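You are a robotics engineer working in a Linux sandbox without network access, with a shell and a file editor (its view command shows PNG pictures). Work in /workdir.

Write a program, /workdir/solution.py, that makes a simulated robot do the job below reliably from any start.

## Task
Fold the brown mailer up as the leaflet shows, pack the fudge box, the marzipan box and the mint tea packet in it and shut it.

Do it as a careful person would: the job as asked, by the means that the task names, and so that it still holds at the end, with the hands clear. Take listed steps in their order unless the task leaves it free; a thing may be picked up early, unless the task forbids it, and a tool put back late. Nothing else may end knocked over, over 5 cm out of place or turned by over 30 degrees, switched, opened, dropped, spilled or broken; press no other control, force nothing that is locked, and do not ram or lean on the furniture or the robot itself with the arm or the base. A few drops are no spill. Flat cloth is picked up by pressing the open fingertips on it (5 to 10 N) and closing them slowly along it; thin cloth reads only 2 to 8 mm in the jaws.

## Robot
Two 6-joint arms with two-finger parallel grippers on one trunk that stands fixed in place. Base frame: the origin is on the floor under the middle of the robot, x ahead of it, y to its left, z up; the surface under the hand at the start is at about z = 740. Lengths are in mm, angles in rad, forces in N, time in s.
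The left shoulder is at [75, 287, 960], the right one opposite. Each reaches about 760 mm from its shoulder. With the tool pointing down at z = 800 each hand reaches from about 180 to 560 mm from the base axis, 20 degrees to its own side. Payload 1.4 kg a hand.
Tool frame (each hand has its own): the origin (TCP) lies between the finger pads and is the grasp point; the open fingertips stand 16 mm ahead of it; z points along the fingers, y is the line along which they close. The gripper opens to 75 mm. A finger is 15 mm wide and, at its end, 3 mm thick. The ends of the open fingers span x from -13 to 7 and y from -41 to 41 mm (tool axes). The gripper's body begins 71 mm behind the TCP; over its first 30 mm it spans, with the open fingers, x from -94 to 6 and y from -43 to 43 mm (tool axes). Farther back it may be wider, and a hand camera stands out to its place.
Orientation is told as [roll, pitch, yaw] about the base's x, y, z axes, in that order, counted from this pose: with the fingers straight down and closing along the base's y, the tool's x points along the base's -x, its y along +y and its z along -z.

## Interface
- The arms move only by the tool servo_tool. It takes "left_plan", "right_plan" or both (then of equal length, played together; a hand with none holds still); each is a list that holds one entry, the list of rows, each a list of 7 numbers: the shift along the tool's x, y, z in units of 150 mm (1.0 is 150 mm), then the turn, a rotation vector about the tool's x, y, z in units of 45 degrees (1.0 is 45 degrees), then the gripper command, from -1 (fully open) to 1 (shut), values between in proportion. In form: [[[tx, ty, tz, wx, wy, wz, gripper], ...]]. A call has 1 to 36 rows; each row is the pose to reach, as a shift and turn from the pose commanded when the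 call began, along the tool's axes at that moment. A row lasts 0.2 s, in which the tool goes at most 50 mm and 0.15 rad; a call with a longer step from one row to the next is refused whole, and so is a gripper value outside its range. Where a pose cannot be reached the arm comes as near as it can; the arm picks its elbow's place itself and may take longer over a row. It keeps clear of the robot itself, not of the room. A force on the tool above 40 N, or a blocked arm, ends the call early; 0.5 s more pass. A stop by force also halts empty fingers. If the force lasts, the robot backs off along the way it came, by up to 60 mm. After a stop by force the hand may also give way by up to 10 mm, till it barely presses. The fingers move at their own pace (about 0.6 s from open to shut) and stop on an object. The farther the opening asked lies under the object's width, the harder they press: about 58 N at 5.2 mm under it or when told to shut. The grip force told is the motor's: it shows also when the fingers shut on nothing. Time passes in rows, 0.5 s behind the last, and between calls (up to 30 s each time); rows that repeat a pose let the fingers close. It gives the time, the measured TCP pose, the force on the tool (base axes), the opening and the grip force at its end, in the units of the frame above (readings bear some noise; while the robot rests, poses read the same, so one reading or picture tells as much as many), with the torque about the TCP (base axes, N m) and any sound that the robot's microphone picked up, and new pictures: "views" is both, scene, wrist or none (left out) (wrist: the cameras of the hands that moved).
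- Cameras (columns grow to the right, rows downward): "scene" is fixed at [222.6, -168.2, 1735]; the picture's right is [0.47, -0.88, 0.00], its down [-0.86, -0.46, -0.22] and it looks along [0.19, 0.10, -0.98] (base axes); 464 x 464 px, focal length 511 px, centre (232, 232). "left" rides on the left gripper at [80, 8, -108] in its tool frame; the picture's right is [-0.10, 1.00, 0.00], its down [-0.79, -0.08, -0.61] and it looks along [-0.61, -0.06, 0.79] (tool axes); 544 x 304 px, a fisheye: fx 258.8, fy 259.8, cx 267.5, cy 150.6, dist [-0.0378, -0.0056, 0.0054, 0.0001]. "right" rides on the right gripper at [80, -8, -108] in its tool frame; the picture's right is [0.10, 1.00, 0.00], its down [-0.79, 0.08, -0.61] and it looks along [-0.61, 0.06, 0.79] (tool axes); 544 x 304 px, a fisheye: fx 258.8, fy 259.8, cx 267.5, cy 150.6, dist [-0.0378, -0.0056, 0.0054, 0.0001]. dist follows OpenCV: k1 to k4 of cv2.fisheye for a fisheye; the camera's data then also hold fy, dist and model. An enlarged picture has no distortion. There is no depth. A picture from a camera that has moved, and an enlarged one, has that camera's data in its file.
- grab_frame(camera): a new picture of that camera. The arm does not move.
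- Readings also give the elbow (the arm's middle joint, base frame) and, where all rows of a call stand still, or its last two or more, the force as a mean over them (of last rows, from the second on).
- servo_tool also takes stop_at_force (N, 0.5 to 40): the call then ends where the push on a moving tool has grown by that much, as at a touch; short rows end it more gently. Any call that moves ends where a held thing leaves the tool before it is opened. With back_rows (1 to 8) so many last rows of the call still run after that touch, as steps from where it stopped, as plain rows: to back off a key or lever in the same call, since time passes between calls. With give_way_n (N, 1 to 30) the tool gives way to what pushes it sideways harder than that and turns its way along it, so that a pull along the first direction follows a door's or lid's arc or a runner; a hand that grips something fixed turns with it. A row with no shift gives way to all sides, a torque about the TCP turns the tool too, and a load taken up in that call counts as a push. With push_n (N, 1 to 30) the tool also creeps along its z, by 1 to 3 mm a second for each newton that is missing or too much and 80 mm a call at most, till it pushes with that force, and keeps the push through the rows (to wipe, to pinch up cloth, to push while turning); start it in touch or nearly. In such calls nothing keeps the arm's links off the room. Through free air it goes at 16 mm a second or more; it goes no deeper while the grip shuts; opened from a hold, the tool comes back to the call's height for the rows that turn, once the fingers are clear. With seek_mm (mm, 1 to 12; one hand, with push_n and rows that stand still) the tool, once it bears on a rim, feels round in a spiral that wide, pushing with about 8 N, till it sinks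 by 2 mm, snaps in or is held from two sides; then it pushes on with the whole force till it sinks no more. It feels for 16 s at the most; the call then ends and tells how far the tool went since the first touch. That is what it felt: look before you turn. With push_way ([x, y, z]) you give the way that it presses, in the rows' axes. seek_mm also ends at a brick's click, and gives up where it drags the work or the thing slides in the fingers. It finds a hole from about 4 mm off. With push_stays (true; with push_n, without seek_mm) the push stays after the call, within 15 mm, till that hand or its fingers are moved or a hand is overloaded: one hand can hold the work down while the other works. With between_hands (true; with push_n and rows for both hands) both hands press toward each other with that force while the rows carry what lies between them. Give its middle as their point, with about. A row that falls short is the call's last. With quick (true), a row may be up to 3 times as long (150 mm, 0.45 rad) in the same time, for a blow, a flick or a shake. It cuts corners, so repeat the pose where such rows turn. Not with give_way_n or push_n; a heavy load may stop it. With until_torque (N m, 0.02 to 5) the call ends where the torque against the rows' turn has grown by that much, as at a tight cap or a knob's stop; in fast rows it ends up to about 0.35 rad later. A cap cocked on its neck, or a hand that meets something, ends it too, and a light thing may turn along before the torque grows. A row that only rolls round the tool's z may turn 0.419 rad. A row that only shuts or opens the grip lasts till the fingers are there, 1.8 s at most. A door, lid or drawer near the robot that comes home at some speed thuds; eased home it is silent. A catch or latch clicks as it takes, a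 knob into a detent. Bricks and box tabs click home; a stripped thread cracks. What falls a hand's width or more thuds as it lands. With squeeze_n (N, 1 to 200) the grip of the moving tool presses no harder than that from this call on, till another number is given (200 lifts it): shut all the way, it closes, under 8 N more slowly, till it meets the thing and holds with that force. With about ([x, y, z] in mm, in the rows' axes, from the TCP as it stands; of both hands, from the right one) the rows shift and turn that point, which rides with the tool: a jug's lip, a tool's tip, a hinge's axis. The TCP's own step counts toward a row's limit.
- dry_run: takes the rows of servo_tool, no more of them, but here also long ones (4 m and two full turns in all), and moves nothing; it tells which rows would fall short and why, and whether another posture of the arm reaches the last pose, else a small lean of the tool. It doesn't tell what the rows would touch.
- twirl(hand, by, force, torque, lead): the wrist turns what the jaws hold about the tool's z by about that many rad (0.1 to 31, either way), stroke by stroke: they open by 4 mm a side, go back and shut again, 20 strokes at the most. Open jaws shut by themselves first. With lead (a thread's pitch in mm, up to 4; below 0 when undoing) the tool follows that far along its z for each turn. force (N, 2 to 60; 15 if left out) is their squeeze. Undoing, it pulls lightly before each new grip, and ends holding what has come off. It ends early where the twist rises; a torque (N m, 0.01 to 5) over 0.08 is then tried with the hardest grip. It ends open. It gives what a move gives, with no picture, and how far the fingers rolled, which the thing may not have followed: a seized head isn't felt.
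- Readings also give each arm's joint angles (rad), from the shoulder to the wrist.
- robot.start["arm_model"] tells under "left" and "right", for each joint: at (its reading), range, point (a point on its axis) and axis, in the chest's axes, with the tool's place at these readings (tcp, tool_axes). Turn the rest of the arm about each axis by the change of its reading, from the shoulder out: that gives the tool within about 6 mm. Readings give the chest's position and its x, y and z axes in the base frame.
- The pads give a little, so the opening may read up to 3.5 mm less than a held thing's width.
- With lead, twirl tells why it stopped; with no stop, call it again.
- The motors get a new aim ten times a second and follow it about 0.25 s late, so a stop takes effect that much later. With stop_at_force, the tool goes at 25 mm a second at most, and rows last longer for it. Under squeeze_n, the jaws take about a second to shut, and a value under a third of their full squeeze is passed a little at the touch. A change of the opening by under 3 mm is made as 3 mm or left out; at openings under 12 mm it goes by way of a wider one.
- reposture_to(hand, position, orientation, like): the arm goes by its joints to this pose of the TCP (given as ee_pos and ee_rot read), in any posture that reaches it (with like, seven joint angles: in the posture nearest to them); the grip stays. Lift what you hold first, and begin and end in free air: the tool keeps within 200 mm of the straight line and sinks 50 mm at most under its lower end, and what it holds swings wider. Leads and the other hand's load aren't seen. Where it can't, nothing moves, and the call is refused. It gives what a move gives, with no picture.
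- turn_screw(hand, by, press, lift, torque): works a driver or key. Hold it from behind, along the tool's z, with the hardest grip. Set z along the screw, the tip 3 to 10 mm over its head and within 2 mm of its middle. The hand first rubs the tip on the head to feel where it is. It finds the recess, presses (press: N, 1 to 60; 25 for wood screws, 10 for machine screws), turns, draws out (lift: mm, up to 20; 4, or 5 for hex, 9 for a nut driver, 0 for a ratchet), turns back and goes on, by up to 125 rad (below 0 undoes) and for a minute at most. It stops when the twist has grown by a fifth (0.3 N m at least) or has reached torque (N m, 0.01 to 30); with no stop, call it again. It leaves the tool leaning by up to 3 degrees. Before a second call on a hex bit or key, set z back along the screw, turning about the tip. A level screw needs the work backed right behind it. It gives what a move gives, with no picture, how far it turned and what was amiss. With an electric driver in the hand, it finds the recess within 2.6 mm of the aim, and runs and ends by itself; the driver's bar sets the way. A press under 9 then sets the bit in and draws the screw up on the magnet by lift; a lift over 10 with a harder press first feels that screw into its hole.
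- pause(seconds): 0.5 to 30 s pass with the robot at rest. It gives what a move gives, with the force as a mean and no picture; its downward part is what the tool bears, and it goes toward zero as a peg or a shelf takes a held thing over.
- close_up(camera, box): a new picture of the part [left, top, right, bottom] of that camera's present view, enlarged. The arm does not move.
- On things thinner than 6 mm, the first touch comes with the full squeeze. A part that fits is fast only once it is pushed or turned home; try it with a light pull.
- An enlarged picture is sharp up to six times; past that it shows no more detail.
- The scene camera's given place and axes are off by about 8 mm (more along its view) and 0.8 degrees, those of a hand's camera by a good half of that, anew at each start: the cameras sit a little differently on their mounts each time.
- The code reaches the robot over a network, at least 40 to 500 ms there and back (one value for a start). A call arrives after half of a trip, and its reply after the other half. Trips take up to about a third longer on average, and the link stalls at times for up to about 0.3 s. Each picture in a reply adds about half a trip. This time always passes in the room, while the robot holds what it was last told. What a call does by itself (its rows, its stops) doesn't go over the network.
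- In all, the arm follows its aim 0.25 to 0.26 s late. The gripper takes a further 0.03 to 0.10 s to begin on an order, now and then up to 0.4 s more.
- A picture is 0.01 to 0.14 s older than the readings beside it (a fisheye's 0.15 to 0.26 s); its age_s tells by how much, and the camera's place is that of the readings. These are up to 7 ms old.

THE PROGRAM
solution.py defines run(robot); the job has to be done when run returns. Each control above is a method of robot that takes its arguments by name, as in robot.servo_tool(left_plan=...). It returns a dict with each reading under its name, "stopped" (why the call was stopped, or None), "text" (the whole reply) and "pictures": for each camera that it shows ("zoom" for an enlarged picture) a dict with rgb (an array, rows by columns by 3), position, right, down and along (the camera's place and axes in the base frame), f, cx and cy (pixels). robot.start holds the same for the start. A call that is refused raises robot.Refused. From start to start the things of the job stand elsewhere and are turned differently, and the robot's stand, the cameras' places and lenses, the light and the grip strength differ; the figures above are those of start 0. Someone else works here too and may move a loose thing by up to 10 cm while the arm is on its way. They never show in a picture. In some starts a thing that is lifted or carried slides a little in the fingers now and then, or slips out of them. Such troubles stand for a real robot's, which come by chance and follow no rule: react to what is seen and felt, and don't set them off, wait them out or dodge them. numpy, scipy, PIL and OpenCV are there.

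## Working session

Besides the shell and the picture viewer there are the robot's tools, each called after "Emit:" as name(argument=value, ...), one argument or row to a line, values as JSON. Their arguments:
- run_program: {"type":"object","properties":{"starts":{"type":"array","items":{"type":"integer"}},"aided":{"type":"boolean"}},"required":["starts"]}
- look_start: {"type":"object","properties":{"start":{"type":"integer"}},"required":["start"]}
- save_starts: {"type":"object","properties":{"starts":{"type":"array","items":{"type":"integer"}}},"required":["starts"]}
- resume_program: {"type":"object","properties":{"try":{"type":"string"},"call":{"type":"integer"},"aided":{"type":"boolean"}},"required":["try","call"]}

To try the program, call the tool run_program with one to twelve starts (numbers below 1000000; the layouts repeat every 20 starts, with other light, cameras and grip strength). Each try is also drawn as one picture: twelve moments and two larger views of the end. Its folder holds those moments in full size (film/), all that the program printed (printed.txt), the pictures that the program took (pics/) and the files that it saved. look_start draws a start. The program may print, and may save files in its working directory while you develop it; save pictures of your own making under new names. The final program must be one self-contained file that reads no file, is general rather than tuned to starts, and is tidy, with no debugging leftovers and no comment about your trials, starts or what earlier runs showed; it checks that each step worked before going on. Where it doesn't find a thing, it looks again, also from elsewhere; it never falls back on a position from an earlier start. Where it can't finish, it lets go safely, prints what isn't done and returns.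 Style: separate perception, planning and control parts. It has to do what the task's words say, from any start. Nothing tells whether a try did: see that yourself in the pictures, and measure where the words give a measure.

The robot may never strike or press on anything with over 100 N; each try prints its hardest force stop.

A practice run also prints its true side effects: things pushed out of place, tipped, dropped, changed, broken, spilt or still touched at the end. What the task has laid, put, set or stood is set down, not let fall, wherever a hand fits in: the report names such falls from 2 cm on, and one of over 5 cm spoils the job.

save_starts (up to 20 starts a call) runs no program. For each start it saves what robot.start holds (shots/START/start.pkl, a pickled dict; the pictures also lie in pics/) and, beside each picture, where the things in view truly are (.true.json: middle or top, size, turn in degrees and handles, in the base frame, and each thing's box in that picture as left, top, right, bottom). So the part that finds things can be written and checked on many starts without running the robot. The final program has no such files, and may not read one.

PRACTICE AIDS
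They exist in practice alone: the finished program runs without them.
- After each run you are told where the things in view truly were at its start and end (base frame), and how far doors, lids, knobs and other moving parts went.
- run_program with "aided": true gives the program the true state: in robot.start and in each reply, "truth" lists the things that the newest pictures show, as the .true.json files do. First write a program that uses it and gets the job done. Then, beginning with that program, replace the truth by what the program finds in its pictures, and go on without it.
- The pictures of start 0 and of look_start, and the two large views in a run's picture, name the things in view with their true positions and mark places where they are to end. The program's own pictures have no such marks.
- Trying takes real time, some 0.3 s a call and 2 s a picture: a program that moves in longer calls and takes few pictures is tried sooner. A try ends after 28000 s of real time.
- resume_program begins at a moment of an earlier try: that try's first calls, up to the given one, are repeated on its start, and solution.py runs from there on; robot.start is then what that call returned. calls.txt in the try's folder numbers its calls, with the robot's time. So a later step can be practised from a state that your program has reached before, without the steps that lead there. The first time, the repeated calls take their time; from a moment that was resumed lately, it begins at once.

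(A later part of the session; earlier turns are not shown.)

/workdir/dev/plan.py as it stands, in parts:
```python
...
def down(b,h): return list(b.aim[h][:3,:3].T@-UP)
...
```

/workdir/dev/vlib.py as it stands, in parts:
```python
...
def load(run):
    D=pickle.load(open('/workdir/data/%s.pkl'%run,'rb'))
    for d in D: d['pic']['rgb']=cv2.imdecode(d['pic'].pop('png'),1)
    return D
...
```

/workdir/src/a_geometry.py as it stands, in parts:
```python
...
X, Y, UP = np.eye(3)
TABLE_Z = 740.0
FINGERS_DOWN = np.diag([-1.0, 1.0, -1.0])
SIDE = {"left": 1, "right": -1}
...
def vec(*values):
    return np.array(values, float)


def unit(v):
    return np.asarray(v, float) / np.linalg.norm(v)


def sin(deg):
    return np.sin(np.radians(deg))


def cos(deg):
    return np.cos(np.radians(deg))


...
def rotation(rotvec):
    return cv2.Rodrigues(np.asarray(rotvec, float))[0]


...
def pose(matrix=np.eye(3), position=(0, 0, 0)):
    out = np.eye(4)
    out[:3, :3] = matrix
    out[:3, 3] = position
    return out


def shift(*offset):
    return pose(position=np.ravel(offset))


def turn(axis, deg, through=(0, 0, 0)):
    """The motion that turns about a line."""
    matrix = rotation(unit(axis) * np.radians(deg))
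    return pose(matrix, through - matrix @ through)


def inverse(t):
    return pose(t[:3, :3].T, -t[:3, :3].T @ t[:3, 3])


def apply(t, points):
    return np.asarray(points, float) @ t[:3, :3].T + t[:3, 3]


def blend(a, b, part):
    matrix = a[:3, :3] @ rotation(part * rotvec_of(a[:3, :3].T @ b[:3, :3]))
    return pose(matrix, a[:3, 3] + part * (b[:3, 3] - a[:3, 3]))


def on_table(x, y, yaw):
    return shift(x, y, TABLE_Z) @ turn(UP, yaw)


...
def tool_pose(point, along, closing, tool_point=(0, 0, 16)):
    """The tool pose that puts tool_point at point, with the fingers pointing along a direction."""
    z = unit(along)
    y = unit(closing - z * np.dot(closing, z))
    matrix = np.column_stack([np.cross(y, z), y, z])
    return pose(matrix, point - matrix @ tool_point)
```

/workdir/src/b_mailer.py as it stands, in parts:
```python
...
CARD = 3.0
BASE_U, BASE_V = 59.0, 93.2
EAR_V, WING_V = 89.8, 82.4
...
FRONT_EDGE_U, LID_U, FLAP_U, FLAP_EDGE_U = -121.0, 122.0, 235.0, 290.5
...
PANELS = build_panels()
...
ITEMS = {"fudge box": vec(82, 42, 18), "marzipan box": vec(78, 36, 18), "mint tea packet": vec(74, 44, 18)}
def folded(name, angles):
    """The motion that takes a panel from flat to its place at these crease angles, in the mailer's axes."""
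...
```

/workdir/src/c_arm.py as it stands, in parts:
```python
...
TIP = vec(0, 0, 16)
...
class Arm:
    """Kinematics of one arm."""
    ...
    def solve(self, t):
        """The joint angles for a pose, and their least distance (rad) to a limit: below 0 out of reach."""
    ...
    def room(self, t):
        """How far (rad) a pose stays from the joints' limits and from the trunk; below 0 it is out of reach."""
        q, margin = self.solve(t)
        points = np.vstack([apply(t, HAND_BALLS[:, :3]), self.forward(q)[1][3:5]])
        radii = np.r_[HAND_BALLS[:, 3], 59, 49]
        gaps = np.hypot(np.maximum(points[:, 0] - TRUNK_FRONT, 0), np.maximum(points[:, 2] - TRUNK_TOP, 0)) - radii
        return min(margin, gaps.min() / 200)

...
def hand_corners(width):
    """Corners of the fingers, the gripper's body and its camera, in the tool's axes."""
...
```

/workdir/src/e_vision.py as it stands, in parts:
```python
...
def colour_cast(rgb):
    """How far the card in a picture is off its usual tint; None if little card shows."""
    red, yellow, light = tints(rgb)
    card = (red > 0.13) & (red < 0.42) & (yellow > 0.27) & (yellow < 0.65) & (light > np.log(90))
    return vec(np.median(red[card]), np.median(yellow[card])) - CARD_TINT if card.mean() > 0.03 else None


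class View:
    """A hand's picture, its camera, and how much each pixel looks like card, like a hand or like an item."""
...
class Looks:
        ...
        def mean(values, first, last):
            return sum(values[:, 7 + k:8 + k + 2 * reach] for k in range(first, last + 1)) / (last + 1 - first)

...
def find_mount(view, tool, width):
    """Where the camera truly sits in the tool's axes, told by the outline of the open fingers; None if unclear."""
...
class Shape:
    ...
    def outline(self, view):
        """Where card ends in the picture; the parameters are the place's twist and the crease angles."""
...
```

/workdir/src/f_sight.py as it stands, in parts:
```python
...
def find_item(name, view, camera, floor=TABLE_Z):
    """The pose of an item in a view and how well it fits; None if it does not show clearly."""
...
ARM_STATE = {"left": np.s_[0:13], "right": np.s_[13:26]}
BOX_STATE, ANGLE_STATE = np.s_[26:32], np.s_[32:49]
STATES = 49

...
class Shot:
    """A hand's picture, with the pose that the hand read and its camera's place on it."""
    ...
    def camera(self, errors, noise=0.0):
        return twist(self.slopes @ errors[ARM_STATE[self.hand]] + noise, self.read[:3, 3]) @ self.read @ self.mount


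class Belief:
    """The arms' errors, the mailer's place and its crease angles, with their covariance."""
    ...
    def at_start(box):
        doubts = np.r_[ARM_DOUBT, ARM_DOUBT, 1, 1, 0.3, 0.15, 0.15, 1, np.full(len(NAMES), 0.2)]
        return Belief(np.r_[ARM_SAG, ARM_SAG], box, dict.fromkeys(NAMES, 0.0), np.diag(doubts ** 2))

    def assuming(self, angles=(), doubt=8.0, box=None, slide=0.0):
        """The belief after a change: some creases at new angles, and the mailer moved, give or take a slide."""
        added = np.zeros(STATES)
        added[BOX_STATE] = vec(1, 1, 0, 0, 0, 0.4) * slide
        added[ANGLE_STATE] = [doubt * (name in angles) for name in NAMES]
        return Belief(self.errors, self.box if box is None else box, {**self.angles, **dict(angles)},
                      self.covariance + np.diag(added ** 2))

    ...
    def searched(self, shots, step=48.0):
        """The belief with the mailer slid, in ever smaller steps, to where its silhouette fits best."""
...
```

View /workdir/tmp/a.png

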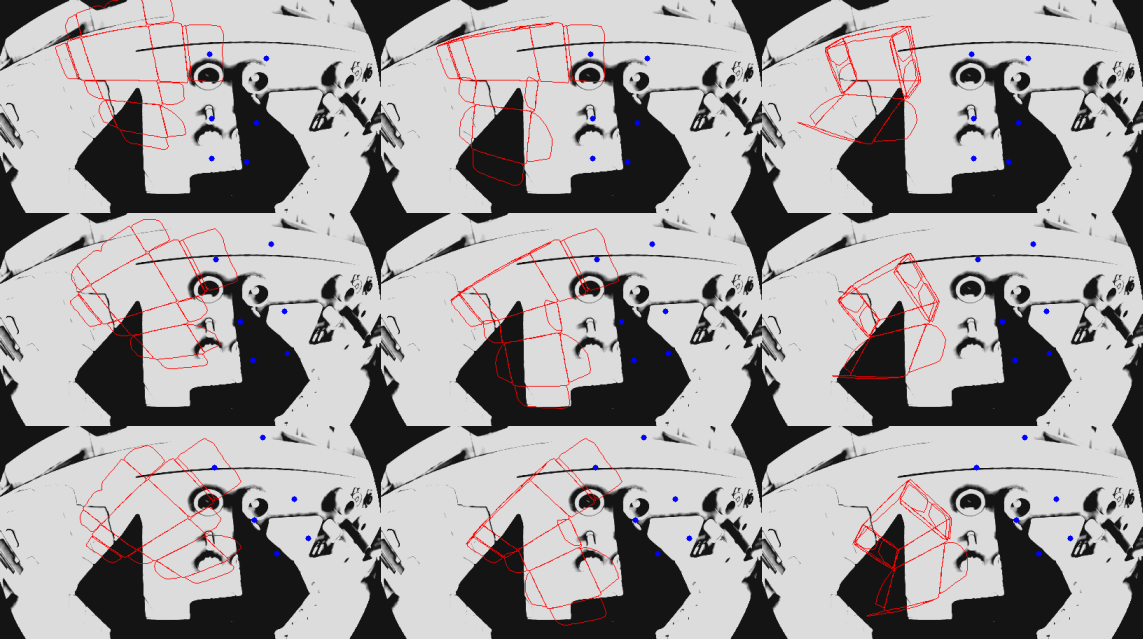

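```bash
cd /workdir; ./lg 041 110 | sed -n 5,24p; echo; ./lg 051 110 | sed -n 4,14p; ./lg 052 120 | head -9; echo; ./lg 074 130 | sed -n 2,26p
```

```text
5 L[-35 -1 2] r4 F[7 2 16] w75/0 M[360 28 741]-4 t0
6 L[-1 0 67] r1 F[1 1 -3] w75/0 M[360 27 741]-4 t0
7 L[-106 367 244] r1 F[-5 -2 -3] w75/0 M[360 27 741]-4 t0
8 R[74 -55 48] r0 F[-1 0 2] w60/0 M[360 27 741]-4 t0
9 R[74 -55 18] r0 F[-1 -1 2] w60/0 M[360 27 741]-4 t0
10 R[68 -60 0] r6 F[0 -3 26] w60/0 M[360 27 741]-4 t0
11 L[95 135 36] r1 F[-1 0 2] w40/0 M[360 27 741]-4 t0
12 L[93 138 4] r0 F[2 -2 7] w40/0 M[360 27 741]-4 t0
13 L[93 122 4] r7 F[-3 9 7] w41/3 M[360 27 741]-4 t0 offset [0 -4.2 -0.2]
14 L[95 119 12] r8 F[4 8 -4] w41/4 Lbe=6 M[360 27 741]-4 t0
15 L[93 117 32] r6 F[8 6 -1] w41/3 Lbe=24 M[360 27 741]-4 t0
16 L[91 113 36] r7 F[-3 13 4] w41/4 Lbe=28 M[360 27 741]-4 t0
17 L[92 92 45] r11 F[-4 18 18] w41/7 Lbe=51 M[360 25 741]-5 t0
18 L[92 91 23] r15 F[0 18 8] w42/8 Lbe=23 M[358 14 741]-8 t0
19 L[92 118 116] r1 F[1 -1 -3] w40/0 Lbe=21 M[358 14 741]-8 t0
20 R[77 -115 132] r1 F[-1 0 -3] w60/0 M[358 15 742]-8 t0
21 R[-18 -421 243] r1 F[-6 1 -3] w75/0 M[358 15 742]-8 t0
22 L[73 53 47] r1 F[-1 1 1] w60/0 M[358 15 742]-8 t0
23 L[74 53 17] r1 F[-1 0 2] w60/0 M[358 15 742]-8 t0
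24 L[68 57 0] r5 F[-3 1 25] w60/0 M[358 15 742]-8 t0

60 L[86 94 84] r1 F[-13 3 -0] w30/0 M[360 28 741]-8 t0
61 L[76 92 34] r1 F[8 -3 -2] w30/0 M[360 28 741]-8 t0
62 L[76 91 33] r1 F[11 -2 0] w2/52 M[360 29 741]-8 t0
63 L[41 92 37] r3 F[5 -1 0] w2/52 Lbe=89 M[340 36 742]-10 t0 back=32
64 L[40 92 32] r5 F[-3 2 25] w2/52 M[344 34 741]-10 t0 back=37
65 L[26 93 27] r10 F[-6 2 21] w2/52 M[344 34 742]-10 t0 back=59
66 M[344 35 742]-10 t0
67 L[26 92 97] r1 F[5 -2 -1] w30/0 Lbe=86 M[370 30 769]-10 t27 back=27
68 L[73 96 98] r1 F[2 0 2] w30/0 M[370 30 769]-10 t27
69 L[62 95 46] r1 F[12 -3 -2] w30/0 M[370 30 769]-10 t27
70 L[65 94 48] r1 F[5 -2 -1] w2/52 M[370 35 769]-12 t27
resume 0.5 051_
67 L[13 95 -3] r13 F[-5 0 26] w3/20 Lbe=88 M[343 35 741]-9 t0 back=92
68 L[12 95 -3] r14 F[-3 1 28] w3/20 M[343 35 741]-9 t0
69 L[15 94 -3] r16 F[-12 1 33] w3/19 M[343 35 741]-9 t0
70 L[24 92 5] r0 F[-3 1 11] w3/20 stopped in row 3 (left hand): the force on the tool passed its limit at 42 M[346 34 74
71 M[347 34 741]-9 t0
72 L[23 92 10] r1 F[0 0 2] w2/19 M[347 34 741]-8 t0 back=83
73 L[-11 91 71] r2 F[4 -2 -2] w30/0 M[343 34 742]-8 t0 back=45
74 L[-8 93 70] r2 F[4 -1 -1] w30/0 R[-1 -437 244] r1 F[-1 -1 -0] w75/0 M[343 34 742]-8 t0

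147 R[20 -93 14] r1 F[-6 -5 1] w9/52 M[372 36 742]-9 t0
148 L[31 85 27] r1 F[2 4 2] w2/52 R[20 -93 14] r1 F[-5 -3 1] w9/52 M[372 36 742]-9 t1
149 L[-26 79 98] r2 F[4 -1 -1] w30/0 Lbe=86 M[375 36 742]-10 t0
150 L[-26 79 98] r1 F[4 -2 -2] w30/0 R[11 -93 14] r1 F[-1 -1 0] w9/52 M[375 36 742]-10 t0
151 L[24 249 21] r2 F[0 0 2] w0/38 M[376 36 742]-10 t0
152 R[10 -105 10] r11 F[-6 0 18] w9/52 M[380 27 751]-11 t6
153 L[26 212 17] r2 F[6 4 -4] w0/38 M[380 27 751]-11 t6
154 R[8 -99 10] r9 F[1 -8 21] w9/52 Lin=3 Lout=7 Ltop=4 M[380 29 741]-11 t0 Rtop=82
155 L[1 86 75] r2 F[3 5 -2] w60/0 Lbe=90 Lfe=90 Lin=12 Lout=90 Ltop=25 M[380 29 741]-11 t0
156 L[-8 74 34] r3 F[1 0 4] w27/1 Lin=51 Ltop=99 M[380 29 741]-12 t0
157 L[8 77 15] r3 F[-22 1 30] w26/20 Lin=66 Ltop=96 M[384 27 741]-13 t0
158 L[12 84 16] r4 F[-7 -3 15] w9/49 Lin=108 Ltop=72 M[384 27 742]-14 t0
159 L[12 84 16] r4 F[-11 0 12] w9/12 M[384 27 742]-14 t0
160 L[15 84 12] r2 F[-8 -1 18] w9/14 Lin=105 Ltop=75 M[384 27 741]-14 t0
161 L[15 84 9] r5 F[-8 1 29] w9/14 Lin=100 Ltop=80 M[384 27 742]-14 t0 {'heard': 'click, click'}
162 L[17 83 12] r3 F[-2 -2 -0] w9/52 M[384 27 741]-14 t0
163 L[1 91 12] r3 F[-2 -3 -1] w9/52 R[5 -94 10] r11 F[3 -2 19] w9/52 M[384 27 741]-14 t0
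164 L[-60 86 76] r1 F[4 -1 -4] w30/0 M[384 27 742]-13 t0
165 R[-57 -93 69] r1 F[0 0 -3] w30/0 M[379 28 741]-15 t0 front=89
166 L[-60 86 75] r1 F[4 -1 -2] w30/0 R[-57 -94 69] r1 F[1 0 -3] w30/0 M[379 28 741]-15 t0 {'Rin': 98, 'Rfe': 90, 'Rtop': 82, 'Rout
```

```bash
cd /workdir; mkdir -p old; cp -r src old/src_086; cp -r dev old/dev_086; git init -q 2>/dev/null; rm -rf .git
mv src/e_vision.py src/d_vision.py; mv src/f_sight.py src/e_sight.py; mv src/d_control.py src/g_control.py
cat >> src/e_sight.py <<'P'


class Sight:
    """Keeps the belief up to date from the hands' pictures."""

    def __init__(self, errors):
        self.errors, self.belief, self.items = errors, None, {}
        self.casts, self.mounts = {hand: [] for hand in SIDE}, {hand: [] for hand in SIDE}

    def learn_camera(self, hand, picture, read, width):
        """Notes a camera's colour cast and its place on the hand."""
        cast = colour_cast(picture["rgb"])
        self.casts[hand] += [] if cast is None else [cast]
        mount = find_mount(self.view(hand, picture), read, width)
        self.mounts[hand] += [] if mount is None else [mount]

    def view(self, hand, picture):
        return View(picture, np.median(self.casts[hand] or [(0, 0)], axis=0))

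    def shot(self, hand, picture, read):
        view = self.view(hand, picture)
        mounts = self.mounts[hand] or [inverse(read) @ view.pose]
        mount = pose(Rotation.from_matrix([m[:3, :3] for m in mounts]).mean().as_matrix(), np.median(mounts, axis=0)[:3, 3])
        return Shot(hand, view, read, mount, self.errors[hand])

    def adopt(self, belief):
        self.belief = belief
        for hand, error in self.errors.items():
            error.values = belief.errors[ARM_STATE[hand]]

    def find_blank(self, shots):
        """Looks for the flat blank anywhere before the robot; tells whether it was found."""
        guesses = [Belief.at_start(on_table(360, 0, yaw)).searched(shots, 96) for yaw in (-40, 0, 40)]
        best = max((guess.assuming(slide=15).fitted(shots) for guess in guesses), key=lambda belief: belief.score)
        if best.share > GOOD_SHARE and best.support > 40:
            self.adopt(best)
        return self.belief is best

    def refine(self, shots, prior):
        """Adopts the fit of a belief to pictures if they agree with it, and returns the fit."""
        fitted = prior.fitted(shots)
        if fitted.share > GOOD_SHARE:
            self.adopt(fitted)
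        return fitted

    def ranked(self, shots, priors):
        """The fits of rival beliefs, the best first; the mailer is sought farther off if none fits well."""
        fits = [prior.fitted(shots) for prior in priors]
        if max(fit.share for fit in fits) < SURE_SHARE:
            fits += [prior.searched(shots).fitted(shots) for prior in priors]
        return sorted(fits, key=lambda fit: -fit.score)

    def spot_items(self, shots, names, floor=TABLE_Z):
        """Notes where the named items show in the pictures; tells whether all of them did."""
        complete = True
        for name in names:
            found = [find_item(name, shot.view, shot.camera(self.belief.errors), floor) for shot in shots]
            if any(found):
                self.items[name] = max(filter(None, found), key=lambda pair: pair[0])[1]
            complete &= any(found)
        return complete
P
sed -i 's/^STATES = 49/STATES = 49\nGOOD_SHARE, SURE_SHARE = 0.7, 0.85/' src/e_sight.py
cat > src/f_plan.py <<'P'


# ---------------------------------------------------------------- planning: keys
# Keys are planned in the mailer's axes for the left hand and the left side. The right hand gets their mirror image.

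OPEN = 75.0
MIRROR = np.diag([1.0, -1.0, 1.0, 1.0])
BACK_EAR, FRONT_EAR = "left back ear", "left front ear"
TRAY = {"back": 90}


class Key:
    """A pose of the tool, its opening, and the force and moment (N m) that it is to exert there."""

    def __init__(self, t, width, force=(0, 0, 0), at=None, moment=(0, 0, 0)):
        self.t, self.width = t, width
        self.force, self.moment = vec(*force), vec(*moment)
        self.at = apply(t, TIP) if at is None else vec(*at)

    def moved(self, motion):
        matrix = motion[:3, :3]
        return Key(motion @ self.t, self.width, matrix @ self.force, apply(motion, self.at), matrix @ self.moment)

    def off(self, u=0, v=0, z=0, back=0, width=None):
        """The key without its load, shifted, drawn back along the fingers, or with another opening."""
        return Key(shift(u, v, z) @ self.t @ shift(0, 0, -back), self.width if width is None else width)

    def on_side(self, side):
        if side == "left":
            return self
        flip = vec(1, -1, 1)
        return Key(MIRROR @ self.t @ MIRROR, self.width, flip * self.force, flip * self.at, -flip * self.moment)


def attitude(yaw, near, out):
    """Fingers down and turned by yaw; then the hand leans towards the robot and to the left."""
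    up = unit(vec(-np.tan(np.radians(near)), np.tan(np.radians(out)), 1))
    axis = np.cross(UP, up)
    return rotation(axis / np.sinc(np.arccos(up[2]) / np.pi)) @ rotation(UP * np.radians(yaw)) @ FINGERS_DOWN


def leaning(near, out):
    """Fingers that close along v, leaning towards the robot and then rolled to the left."""
    return rotation(-X * np.radians(out)) @ rotation(-Y * np.radians(near)) @ FINGERS_DOWN


def key_at(point, matrix, width, tool_point=TIP, force=(0, 0, 0)):
    """The key that puts a point of the tool at a point and exerts a force there."""
    return Key(pose(matrix, vec(*point) - matrix @ tool_point), width, force, point)


def low_corner(matrix, y):
    """The lower corner of a fingertip."""
    return vec(6 if matrix[2, 0] < 0 else -7, y, 16)


def spot(name, angles, u, v, z=0):
    return apply(folded(name, angles), (u, v, z))


def carried(grip, name, angles):
    """For a tool pose that grips a panel at some angles: the tool's pose as a function of the angles."""
    relative = inverse(folded(name, angles)) @ grip
    return lambda new_angles: folded(name, new_angles) @ relative


# ---------------------------------------------------------------- planning: looking

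def lookout(yaw, near, out, place):
    return Key(pose(attitude(yaw, near, out), place), OPEN)


REST = lookout(-10, 0, 15, (-40, 215, 190))
OTHER_LOOKOUTS = [lookout(-90, 0, 24, (0, 185, 230)), lookout(-20, 15, 15, (10, 215, 260))]
CALIBRATION_LOOKOUTS = [lookout(10, 32, 10, (80, 130, 130)), lookout(-60, 20, 40, (30, 130, 110)),
                        lookout(-90, 0, 12, (10, 130, 150)), lookout(25, 5, 35, (-30, 170, 110)), REST]
ITEM_LOOKOUTS = [lookout(0, 5, 0, (150, 250, 190)), lookout(0, 10, 0, (240, 160, 190)),
                 lookout(20, 0, 0, (0, 310, 190)), lookout(-20, -5, 0, (-70, 230, 200))]


# ---------------------------------------------------------------- planning: the flat blank

def slide_key(z, press=0):
    """Both open fingertips over the middle of the base."""
    return key_at((0, 0, z), FINGERS_DOWN, OPEN, force=-press * UP)


def press_key(z, press=0):
    """Both open fingertips on the back wall, to pin the blank."""
    return key_at((75, 60, CARD + z), attitude(-90, 0, 28), 60, (6, 0, 16), -press * UP)


def ear_key(angle, yaw, lean, depth, push, lift):
    """The outer finger's pad against the edge or the underside of the back ear."""
    frame, matrix = folded(BACK_EAR, {BACK_EAR: angle}), attitude(yaw, 10, lean)
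    along, normal = frame[:3, 1], frame[:3, 2]
    tip = apply(frame, (86, 144, 0)) + depth * (matrix[:, 2] if matrix[:, 2] @ normal < 0 else -along)
    return key_at(tip, matrix, 40, low_corner(matrix, 20), lift * normal - push * along)


def ear_lift():
    """The pad rubs the flat ear's edge up off the table."""
    return [ear_key(*row) for row in ((0, 12, 9, 0, 11, 0), (4, 12, 9, 0, 11, 0.5), (8, 12, 9, 0, 11, 1),
                                      (12, 11, 10, 0, 11, 1), (16, 10, 12, 0, 11, 1), (20, 9, 15, 0, 11, 1.5),
                                      (25, 7, 20, 0, 10, 1.5), (30, 5, 25, 0, 9, 2), (37, 3, 30, 0, 8, 2.5),
                                      (45, 0, 33, 0, 7, 3), (52, 0, 33, 0, 6, 3))]


def ear_sweep(angle, top):
    """The finger gets under the raised ear and sweeps it far over, since it springs back."""
    depth = min((54 * sin(angle) - 3) / cos(30), 20)
    rows = [(37, 32, depth, 4, 1.5), (50, 33, depth, 3, 2), (62, 30, 14, 1, 2), (75, 26, 15, 0, 2), (90, 22, 16, 0, 2.5),
            (110, 18, 16, 0, 3), (130, 15, 16, 0, 3), (top, 15, 16, 0, 3.5)]
    rows = [(angle, 30, depth, 0, 0), (angle + 5, 30, depth, 3, 0.5)] + [row for row in rows if row[0] > angle + 10]
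    return [ear_key(a, 0, *rest) for a, *rest in rows]


# ---------------------------------------------------------------- planning: front and back walls

def ear_grip(angles, spin, u):
    """The jaws round the raised back ear, which is the handle for the back wall."""
    t = tool_pose(vec(u, EAR_V + 33, CARD / 2), vec(-sin(spin), -cos(spin), 0), -UP)
    return Key(folded(BACK_EAR, angles) @ t, 30)


def back_wall_key(grip, wall, press=0, moment=0, spin_limit=90, at=None):
    """The hand that holds the ear at an angle of the back wall; past a limit the ear turns in the pads."""
    pad = vec(-4, 0, 5)
    place = apply(grip({"back": wall, BACK_EAR: 89}), pad)
    matrix = grip({"back": min(wall, spin_limit), BACK_EAR: 89})[:3, :3]
    return Key(pose(matrix, place - matrix @ pad), 0, -press * UP, place if at is None else at, -moment * Y)


def lid_down_key(wall, gap=0):
    """Shut fingertips on the lid's inside: they lay it on the table, which tips the base up."""
    return key_at(spot("back", {"back": wall}, 160, 40, CARD + gap), attitude(0, 22, 0), 0)


def front_grip(tilt, wall, width, v=35, depth=32, spin=20):
    """The jaws round the front wall."""
    t = tool_pose(vec(-BASE_U - depth, v, CARD / 2), vec(cos(spin), -sin(spin), 0), UP)
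    return Key(folded("front", {"base": tilt, "front": wall}) @ t, width)


def front_wall_key(tilt, wall, moment, press=None):
    """The hand folds the front wall, and bears down on the crease so that the base stays on its back edge."""
    press = moment * 1000 / (2 * BASE_U) if press is None else press
    return Key(front_grip(tilt, wall, 0).t, 0, -press * UP, spot("base", {"base": tilt}, -BASE_U, 35), moment * Y)


def front_ear_sweep(angle, top):
    """Shut fingertips push the front ear round, far past the right angle."""
    hinge, keys = vec(-56.3, EAR_V, 30), []
    for a in [angle - 24] + [a for a in (0, 25, 50, 75, 100, 115, 128) if angle - 5 < a < top - 8] + [top]:
        along, normal = vec(sin(a), cos(a), 0), vec(cos(a), -sin(a), 0)
        tip = hinge + along * 46 - normal * np.interp(a, (0, 25, 100, 146), (12, 16, 5, 4)) + UP * np.interp(a, (0, 90), (-3, 2))
        keys.append(key_at(tip, attitude(-90, 0, np.interp(a, (25, 120), (20, 42))), 0, force=normal * max(a, 0) / 38))
    return keys


# ---------------------------------------------------------------- planning: rolling a side wall

def roll_key(v, z, out, width, near, push, u):
    return key_at((u, v, z), leaning(near, out), width, (0, width / 2, 16), -push * Y)


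def straddle_key(z, out, width, near, u):
    """The outer finger props the outer wall while the inner finger folds the inner wall down."""
    matrix, outer = leaning(near, out), vec(u, 96, z)
    inner = outer - matrix[:, 1] * width
    lever = (inner - (0, 88, 66))[1:]
    fold = np.degrees(np.arctan2(-lever[0], lever[1])) % 360
    folding = (280 + 1.2 * fold) / max(np.hypot(*lever), 20) * vec(0, -cos(fold), -sin(fold))
    at = outer if out > 3 else vec(u, 96, 62)
    propping = max(0, (480 - np.cross(inner - (0, BASE_V, 0), folding)[0]) / at[2] + 1.5)
    return Key(key_at(outer, matrix, width, (0, width / 2, 16)).t, width, folding - propping * Y, at,
               np.cross(inner - at, folding) / 1000)


def roll_sweep():
    """From under the side's edge to the outer wall standing upright between the fingers."""
    return [roll_key(*row) for row in ((212, 22, 50, 0, 8, 0, 30), (196, 48, 48, 0, 12, 1, 30), (182, 62, 48, 15, 20, 2, 25),
                                       (160, 62, 48, 46, 28, 3, 15), (135, 56, 48, 60, 32, 4, 10),
                                       (114, 52, 48, 60, 34, 5, 8))]


def roll_over():
    return [straddle_key(*row) for row in ((48, 48, 58, 36, 8), (50, 35, 46, 38, 10), (52, 18, 35, 41, 12),
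                                           (48, 6, 29, 44, 14), (36, 0, 25, 47, 18), (22, 0, 23, 47, 22))]


def clamp_key(z, press=0, width=0, push=0):
    """The jaws round the rolled wall; the palm can press its top strip down."""
    return Key(roll_key(90, z, 0, 0, 47, 0, 22).t, width, (0, -push, -press), (-45, 90, 67))


def holder_key(t, at, press, moment, tilt=0, push=0, prop=0):
    """The hand that holds the mailer down; it can tilt it about its own side, which lifts the other side."""
    return Key(turn(X, -tilt, (0, BASE_V, 0)) @ t, 0, (0, -push, -press), at, (prop, -moment, 0))


# ---------------------------------------------------------------- planning: the items

def item_grip(roll=0.0):
    """The tool's pose on an item, whose origin is the middle of its underside."""
    return turn(X, roll, (0, 0, 0)) @ tool_pose(vec(-18, 0, 7), vec(sin(18), 0, -cos(18)), Y, (0, 0, 12))


def footprint(name, place, margin=0.0):
    half = ITEMS[name][:2] / 2 + margin
    return apply(place, [(a * half[0], b * half[1], 0) for a, b in ((1, 1), (-1, 1), (-1, -1), (1, -1))])


def overlapping(a, b):
    return cv2.intersectConvexConvex(*(cv2.convexHull(np.float32(p)[:, :2].copy()) for p in (a, b)))[0] > 0


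def work_areas(box, goal):
    """What the blank sweeps on its way to a goal, and where the fingers work beside it there."""
    flat = [np.c_[panel.outline, 0 * panel.outline[:, 0]] for panel in PANELS.values()]
    areas = [np.vstack([apply(blend(box, goal, part), corners) for part in (0, 0.5, 1)]) for corners in flat]
    for u_range, v in (((55, 130), 205), ((-25, 75), 265)):
        areas.append(apply(goal, [(u, s * v, 0) for u in u_range for s in (1, -1)]))
    return areas


def in_the_way(name, place, areas):
    return any(overlapping(footprint(name, place, 8), area) for area in areas)


def free_spots(name, items, goal, areas):
    """Places beside the lid where an item is clear of the work and of the others, the nearest first."""
    here = items[name]
    others = [footprint(other, place, 14) for other, place in items.items() if other != name]
    side = np.sign(apply(inverse(goal), here[:3, 3])[1])
    spots = [goal @ shift(u, side * v, 0) @ turn(UP, yaw) for u in range(120, 241, 20) for v in range(170, 271, 20)
             for yaw in (0, -25 * side)]
    spots = [s for s in spots if not in_the_way(name, s, areas)
             and not any(overlapping(footprint(name, s, 14), other) for other in others)]
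    return sorted(spots, key=lambda s: np.linalg.norm(s[:3, 3] - here[:3, 3]))


# ---------------------------------------------------------------- planning: flap, wings and lid

def flap_grip(lid, flap, width=0, moment=0, push=0):
    """The jaws round the tuck flap."""
    angles = {**TRAY, "lid": lid, "flap": flap}
    t = folded("flap", angles) @ tool_pose(vec(FLAP_U + 27, 35, CARD / 2), vec(-cos(40), -sin(40), 0), -UP)
    return Key(t, width, -folded("lid", angles)[:3, 2] * push, spot("lid", angles, FLAP_U, 35, CARD / 2), -moment * Y)


def wing_key(lid, wing, width, push, gap=0):
    """The front finger's tip on the outside of the wing; the rear finger props the lid."""
    frame, matrix = folded("left wing", {**TRAY, "lid": lid, "left wing": wing}), attitude(90, 0, 58)
    corner = low_corner(matrix, -np.sign(matrix[0, 1]) * width / 2)
    return key_at(apply(frame, (178, WING_V + 40, -gap)), matrix, width, corner, frame[:3, 2] * push)


def wing_sweep(lid, angle):
    rows = ((25, 52, 5, 9), (55, 56, 6, 12), (80, 58, 5, 8), (100, 54, 5, 3), (118, 46, 5, 0), (135, 36, 4, 0),
            (150, 26, 2, 0), (160, 13, 0, 0))
    return [wing_key(lid, angle, 54, 0, gap) for gap in (25, 5)] + [
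        wing_key(lid + yielded, a, width, push) for a, width, push, yielded in rows if a > angle + 5]


def tuck_key(lid, flap, rest, reach=40, near=5, share=0, gap=0, width=64):
    """The front finger bends the flap and draws the lid down; the rear finger takes a share of the lid's moment."""
    angles = {**TRAY, "lid": lid, "flap": flap}
    on_flap, on_lid, matrix = folded("flap", angles), folded("lid", angles), attitude(-90, near, 25)
    front, forward = apply(on_flap, (FLAP_U + reach, 8, -gap)), -np.sign(matrix[0, 1]) * width / 2
    t = key_at(front, matrix, width, (6, forward, 16)).t
    rear = apply(t, (6, -forward, 16))
    flap_moment, lid_moment = np.clip(11.5 * (flap - rest), 0, 170 + 3 * flap), np.clip(14 * lid, 0, 200 + 3 * lid)
    levers = [front - apply(on_lid, (FLAP_U, 8, CARD / 2)), front - (BASE_U, 8, 64.5)]
    alone = np.insert(np.linalg.solve([(-r[2], r[0]) for r in levers], (flap_moment, lid_moment)), 1, 0)
    bending = on_flap[:3, 2] * flap_moment / reach
    left_over = lid_moment + np.cross(levers[1], bending)[1]
    lowering = on_lid[:3, 2] * max(left_over / (apply(inverse(on_lid), rear)[0] - LID_U), 0)
    force = (1 - share) * alone + share * (bending + lowering)
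    force[0] = min(force[0], 8) * (0.5 if lid < 48 else 1)
    return Key(t, width, force, front, share * np.cross(rear - front, lowering) / 1000)


def backstop_key(gap, push=0):
    """Open fingertips behind the back wall."""
    key = key_at((BASE_U + CARD / 2 + gap, 22, 36), attitude(0, 0, 28), OPEN, (6, 0, 16))
    return Key(key.t, OPEN, -push * X, (BASE_U, 0, 36))


def lid_key(lid, press, reach, near=-5, push=0):
    """The rear finger's tip on the lid."""
    matrix, point = attitude(-90, near, 25), spot("lid", {**TRAY, "lid": lid}, LID_U + reach, 8)
    return key_at(point, matrix, OPEN, (6, np.sign(matrix[0, 1]) * OPEN / 2, 16), (push, 0, -press))
P
cat > tmp/r4.py <<'P'
import sys,glob,pickle
for f in sorted(glob.glob('/workdir/src/[a-f]*.py')): exec(compile(open(f).read(),f,'exec'),globals())
np.set_printoptions(precision=1,suppress=True,linewidth=200)
START=pickle.load(open('/workdir/shots/5/start.pkl','rb')); A=Arm(START,'left')
for k in front_ear_sweep(0,146): print(apply(k.t,TIP).round(1),k.force.round(1))
for k in CALIBRATION_LOOKOUTS+OTHER_LOOKOUTS+ITEM_LOOKOUTS:
    cam=apply(k.t,(80,0,-108)); d=k.t[:3,:3].T@unit(vec(30,0,0)-cam)
    print(cam.round(),'up %d side %d'%(np.degrees(np.arctan2(-d[0],d[2])),np.degrees(np.arcsin(d[1]))),apply(k.t,hand_corners(75)).min(0).round(),[int(100*A.room(on_table(x,y,0)@k.t)) for x in(325,365) for y in(-120,0,120)])
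P
python3 tmp/r4.py
```

```text
[-86.  126.9  27. ] [0. 0. 0.]
[-68.3 135.8  27. ] [ 0. -0.  0.]
[-51.4 138.3  28.4] [ 0.6 -0.3  0. ]
[-29.  128.8  29.8] [ 0.8 -1.   0. ]
[-14.1 110.1  31.2] [ 0.5 -1.9  0. ]
[-10.1  86.7  32. ] [-0.5 -2.6  0. ]
[-12.6  74.6  32. ] [-1.3 -2.7  0. ]
[-17.3  64.9  32. ] [-2.1 -2.7  0. ]
[-27.3  53.9  32. ] [-3.2 -2.1  0. ]
[-44. 129. 181.] up -14 side -22 [-82.  78. 104.] [52, 52, 52, 69, 69, 69]
[-31. 247. 136.] up 18 side -10 [-72.  77.  91.] [48, 48, 48, 68, 68, 68]
[ 10. 231. 239.] up 31 side 3 [-52.  47. 133.] [58, 60, 60, 50, 59, 57]
[-111.  202.  212.] up 17 side -15 [-143.  129.   74.] [35, 35, 35, 47, 47, 47]
[-119.  256.  291.] up 26 side -20 [-143.  155.  164.] [56, 48, 36, 52, 46, 35]
[ -0. 302. 296.] up 21 side 4 [-62. 121. 213.] [50, 38, 19, 45, 36, 18]
[-89. 266. 335.] up 10 side -19 [-126.  144.  237.] [49, 44, 33, 46, 43, 33]
[ 61. 250. 291.] up -11 side -40 [ 38. 188. 174.] [11, 25, 24, -45, 4, 2]
[142. 160. 282.] up -31 side -27 [117.  98. 173.] [-192, -87, -46, -283, -179, -137]
[-75. 283. 298.] up 0 side -45 [-104.  249.  174.] [39, 40, 38, 35, 37, 33]
[-135.  257.  314.] up 41 side -23 [-164.  140.  182.] [30, 31, 31, 26, 30, 30]
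```

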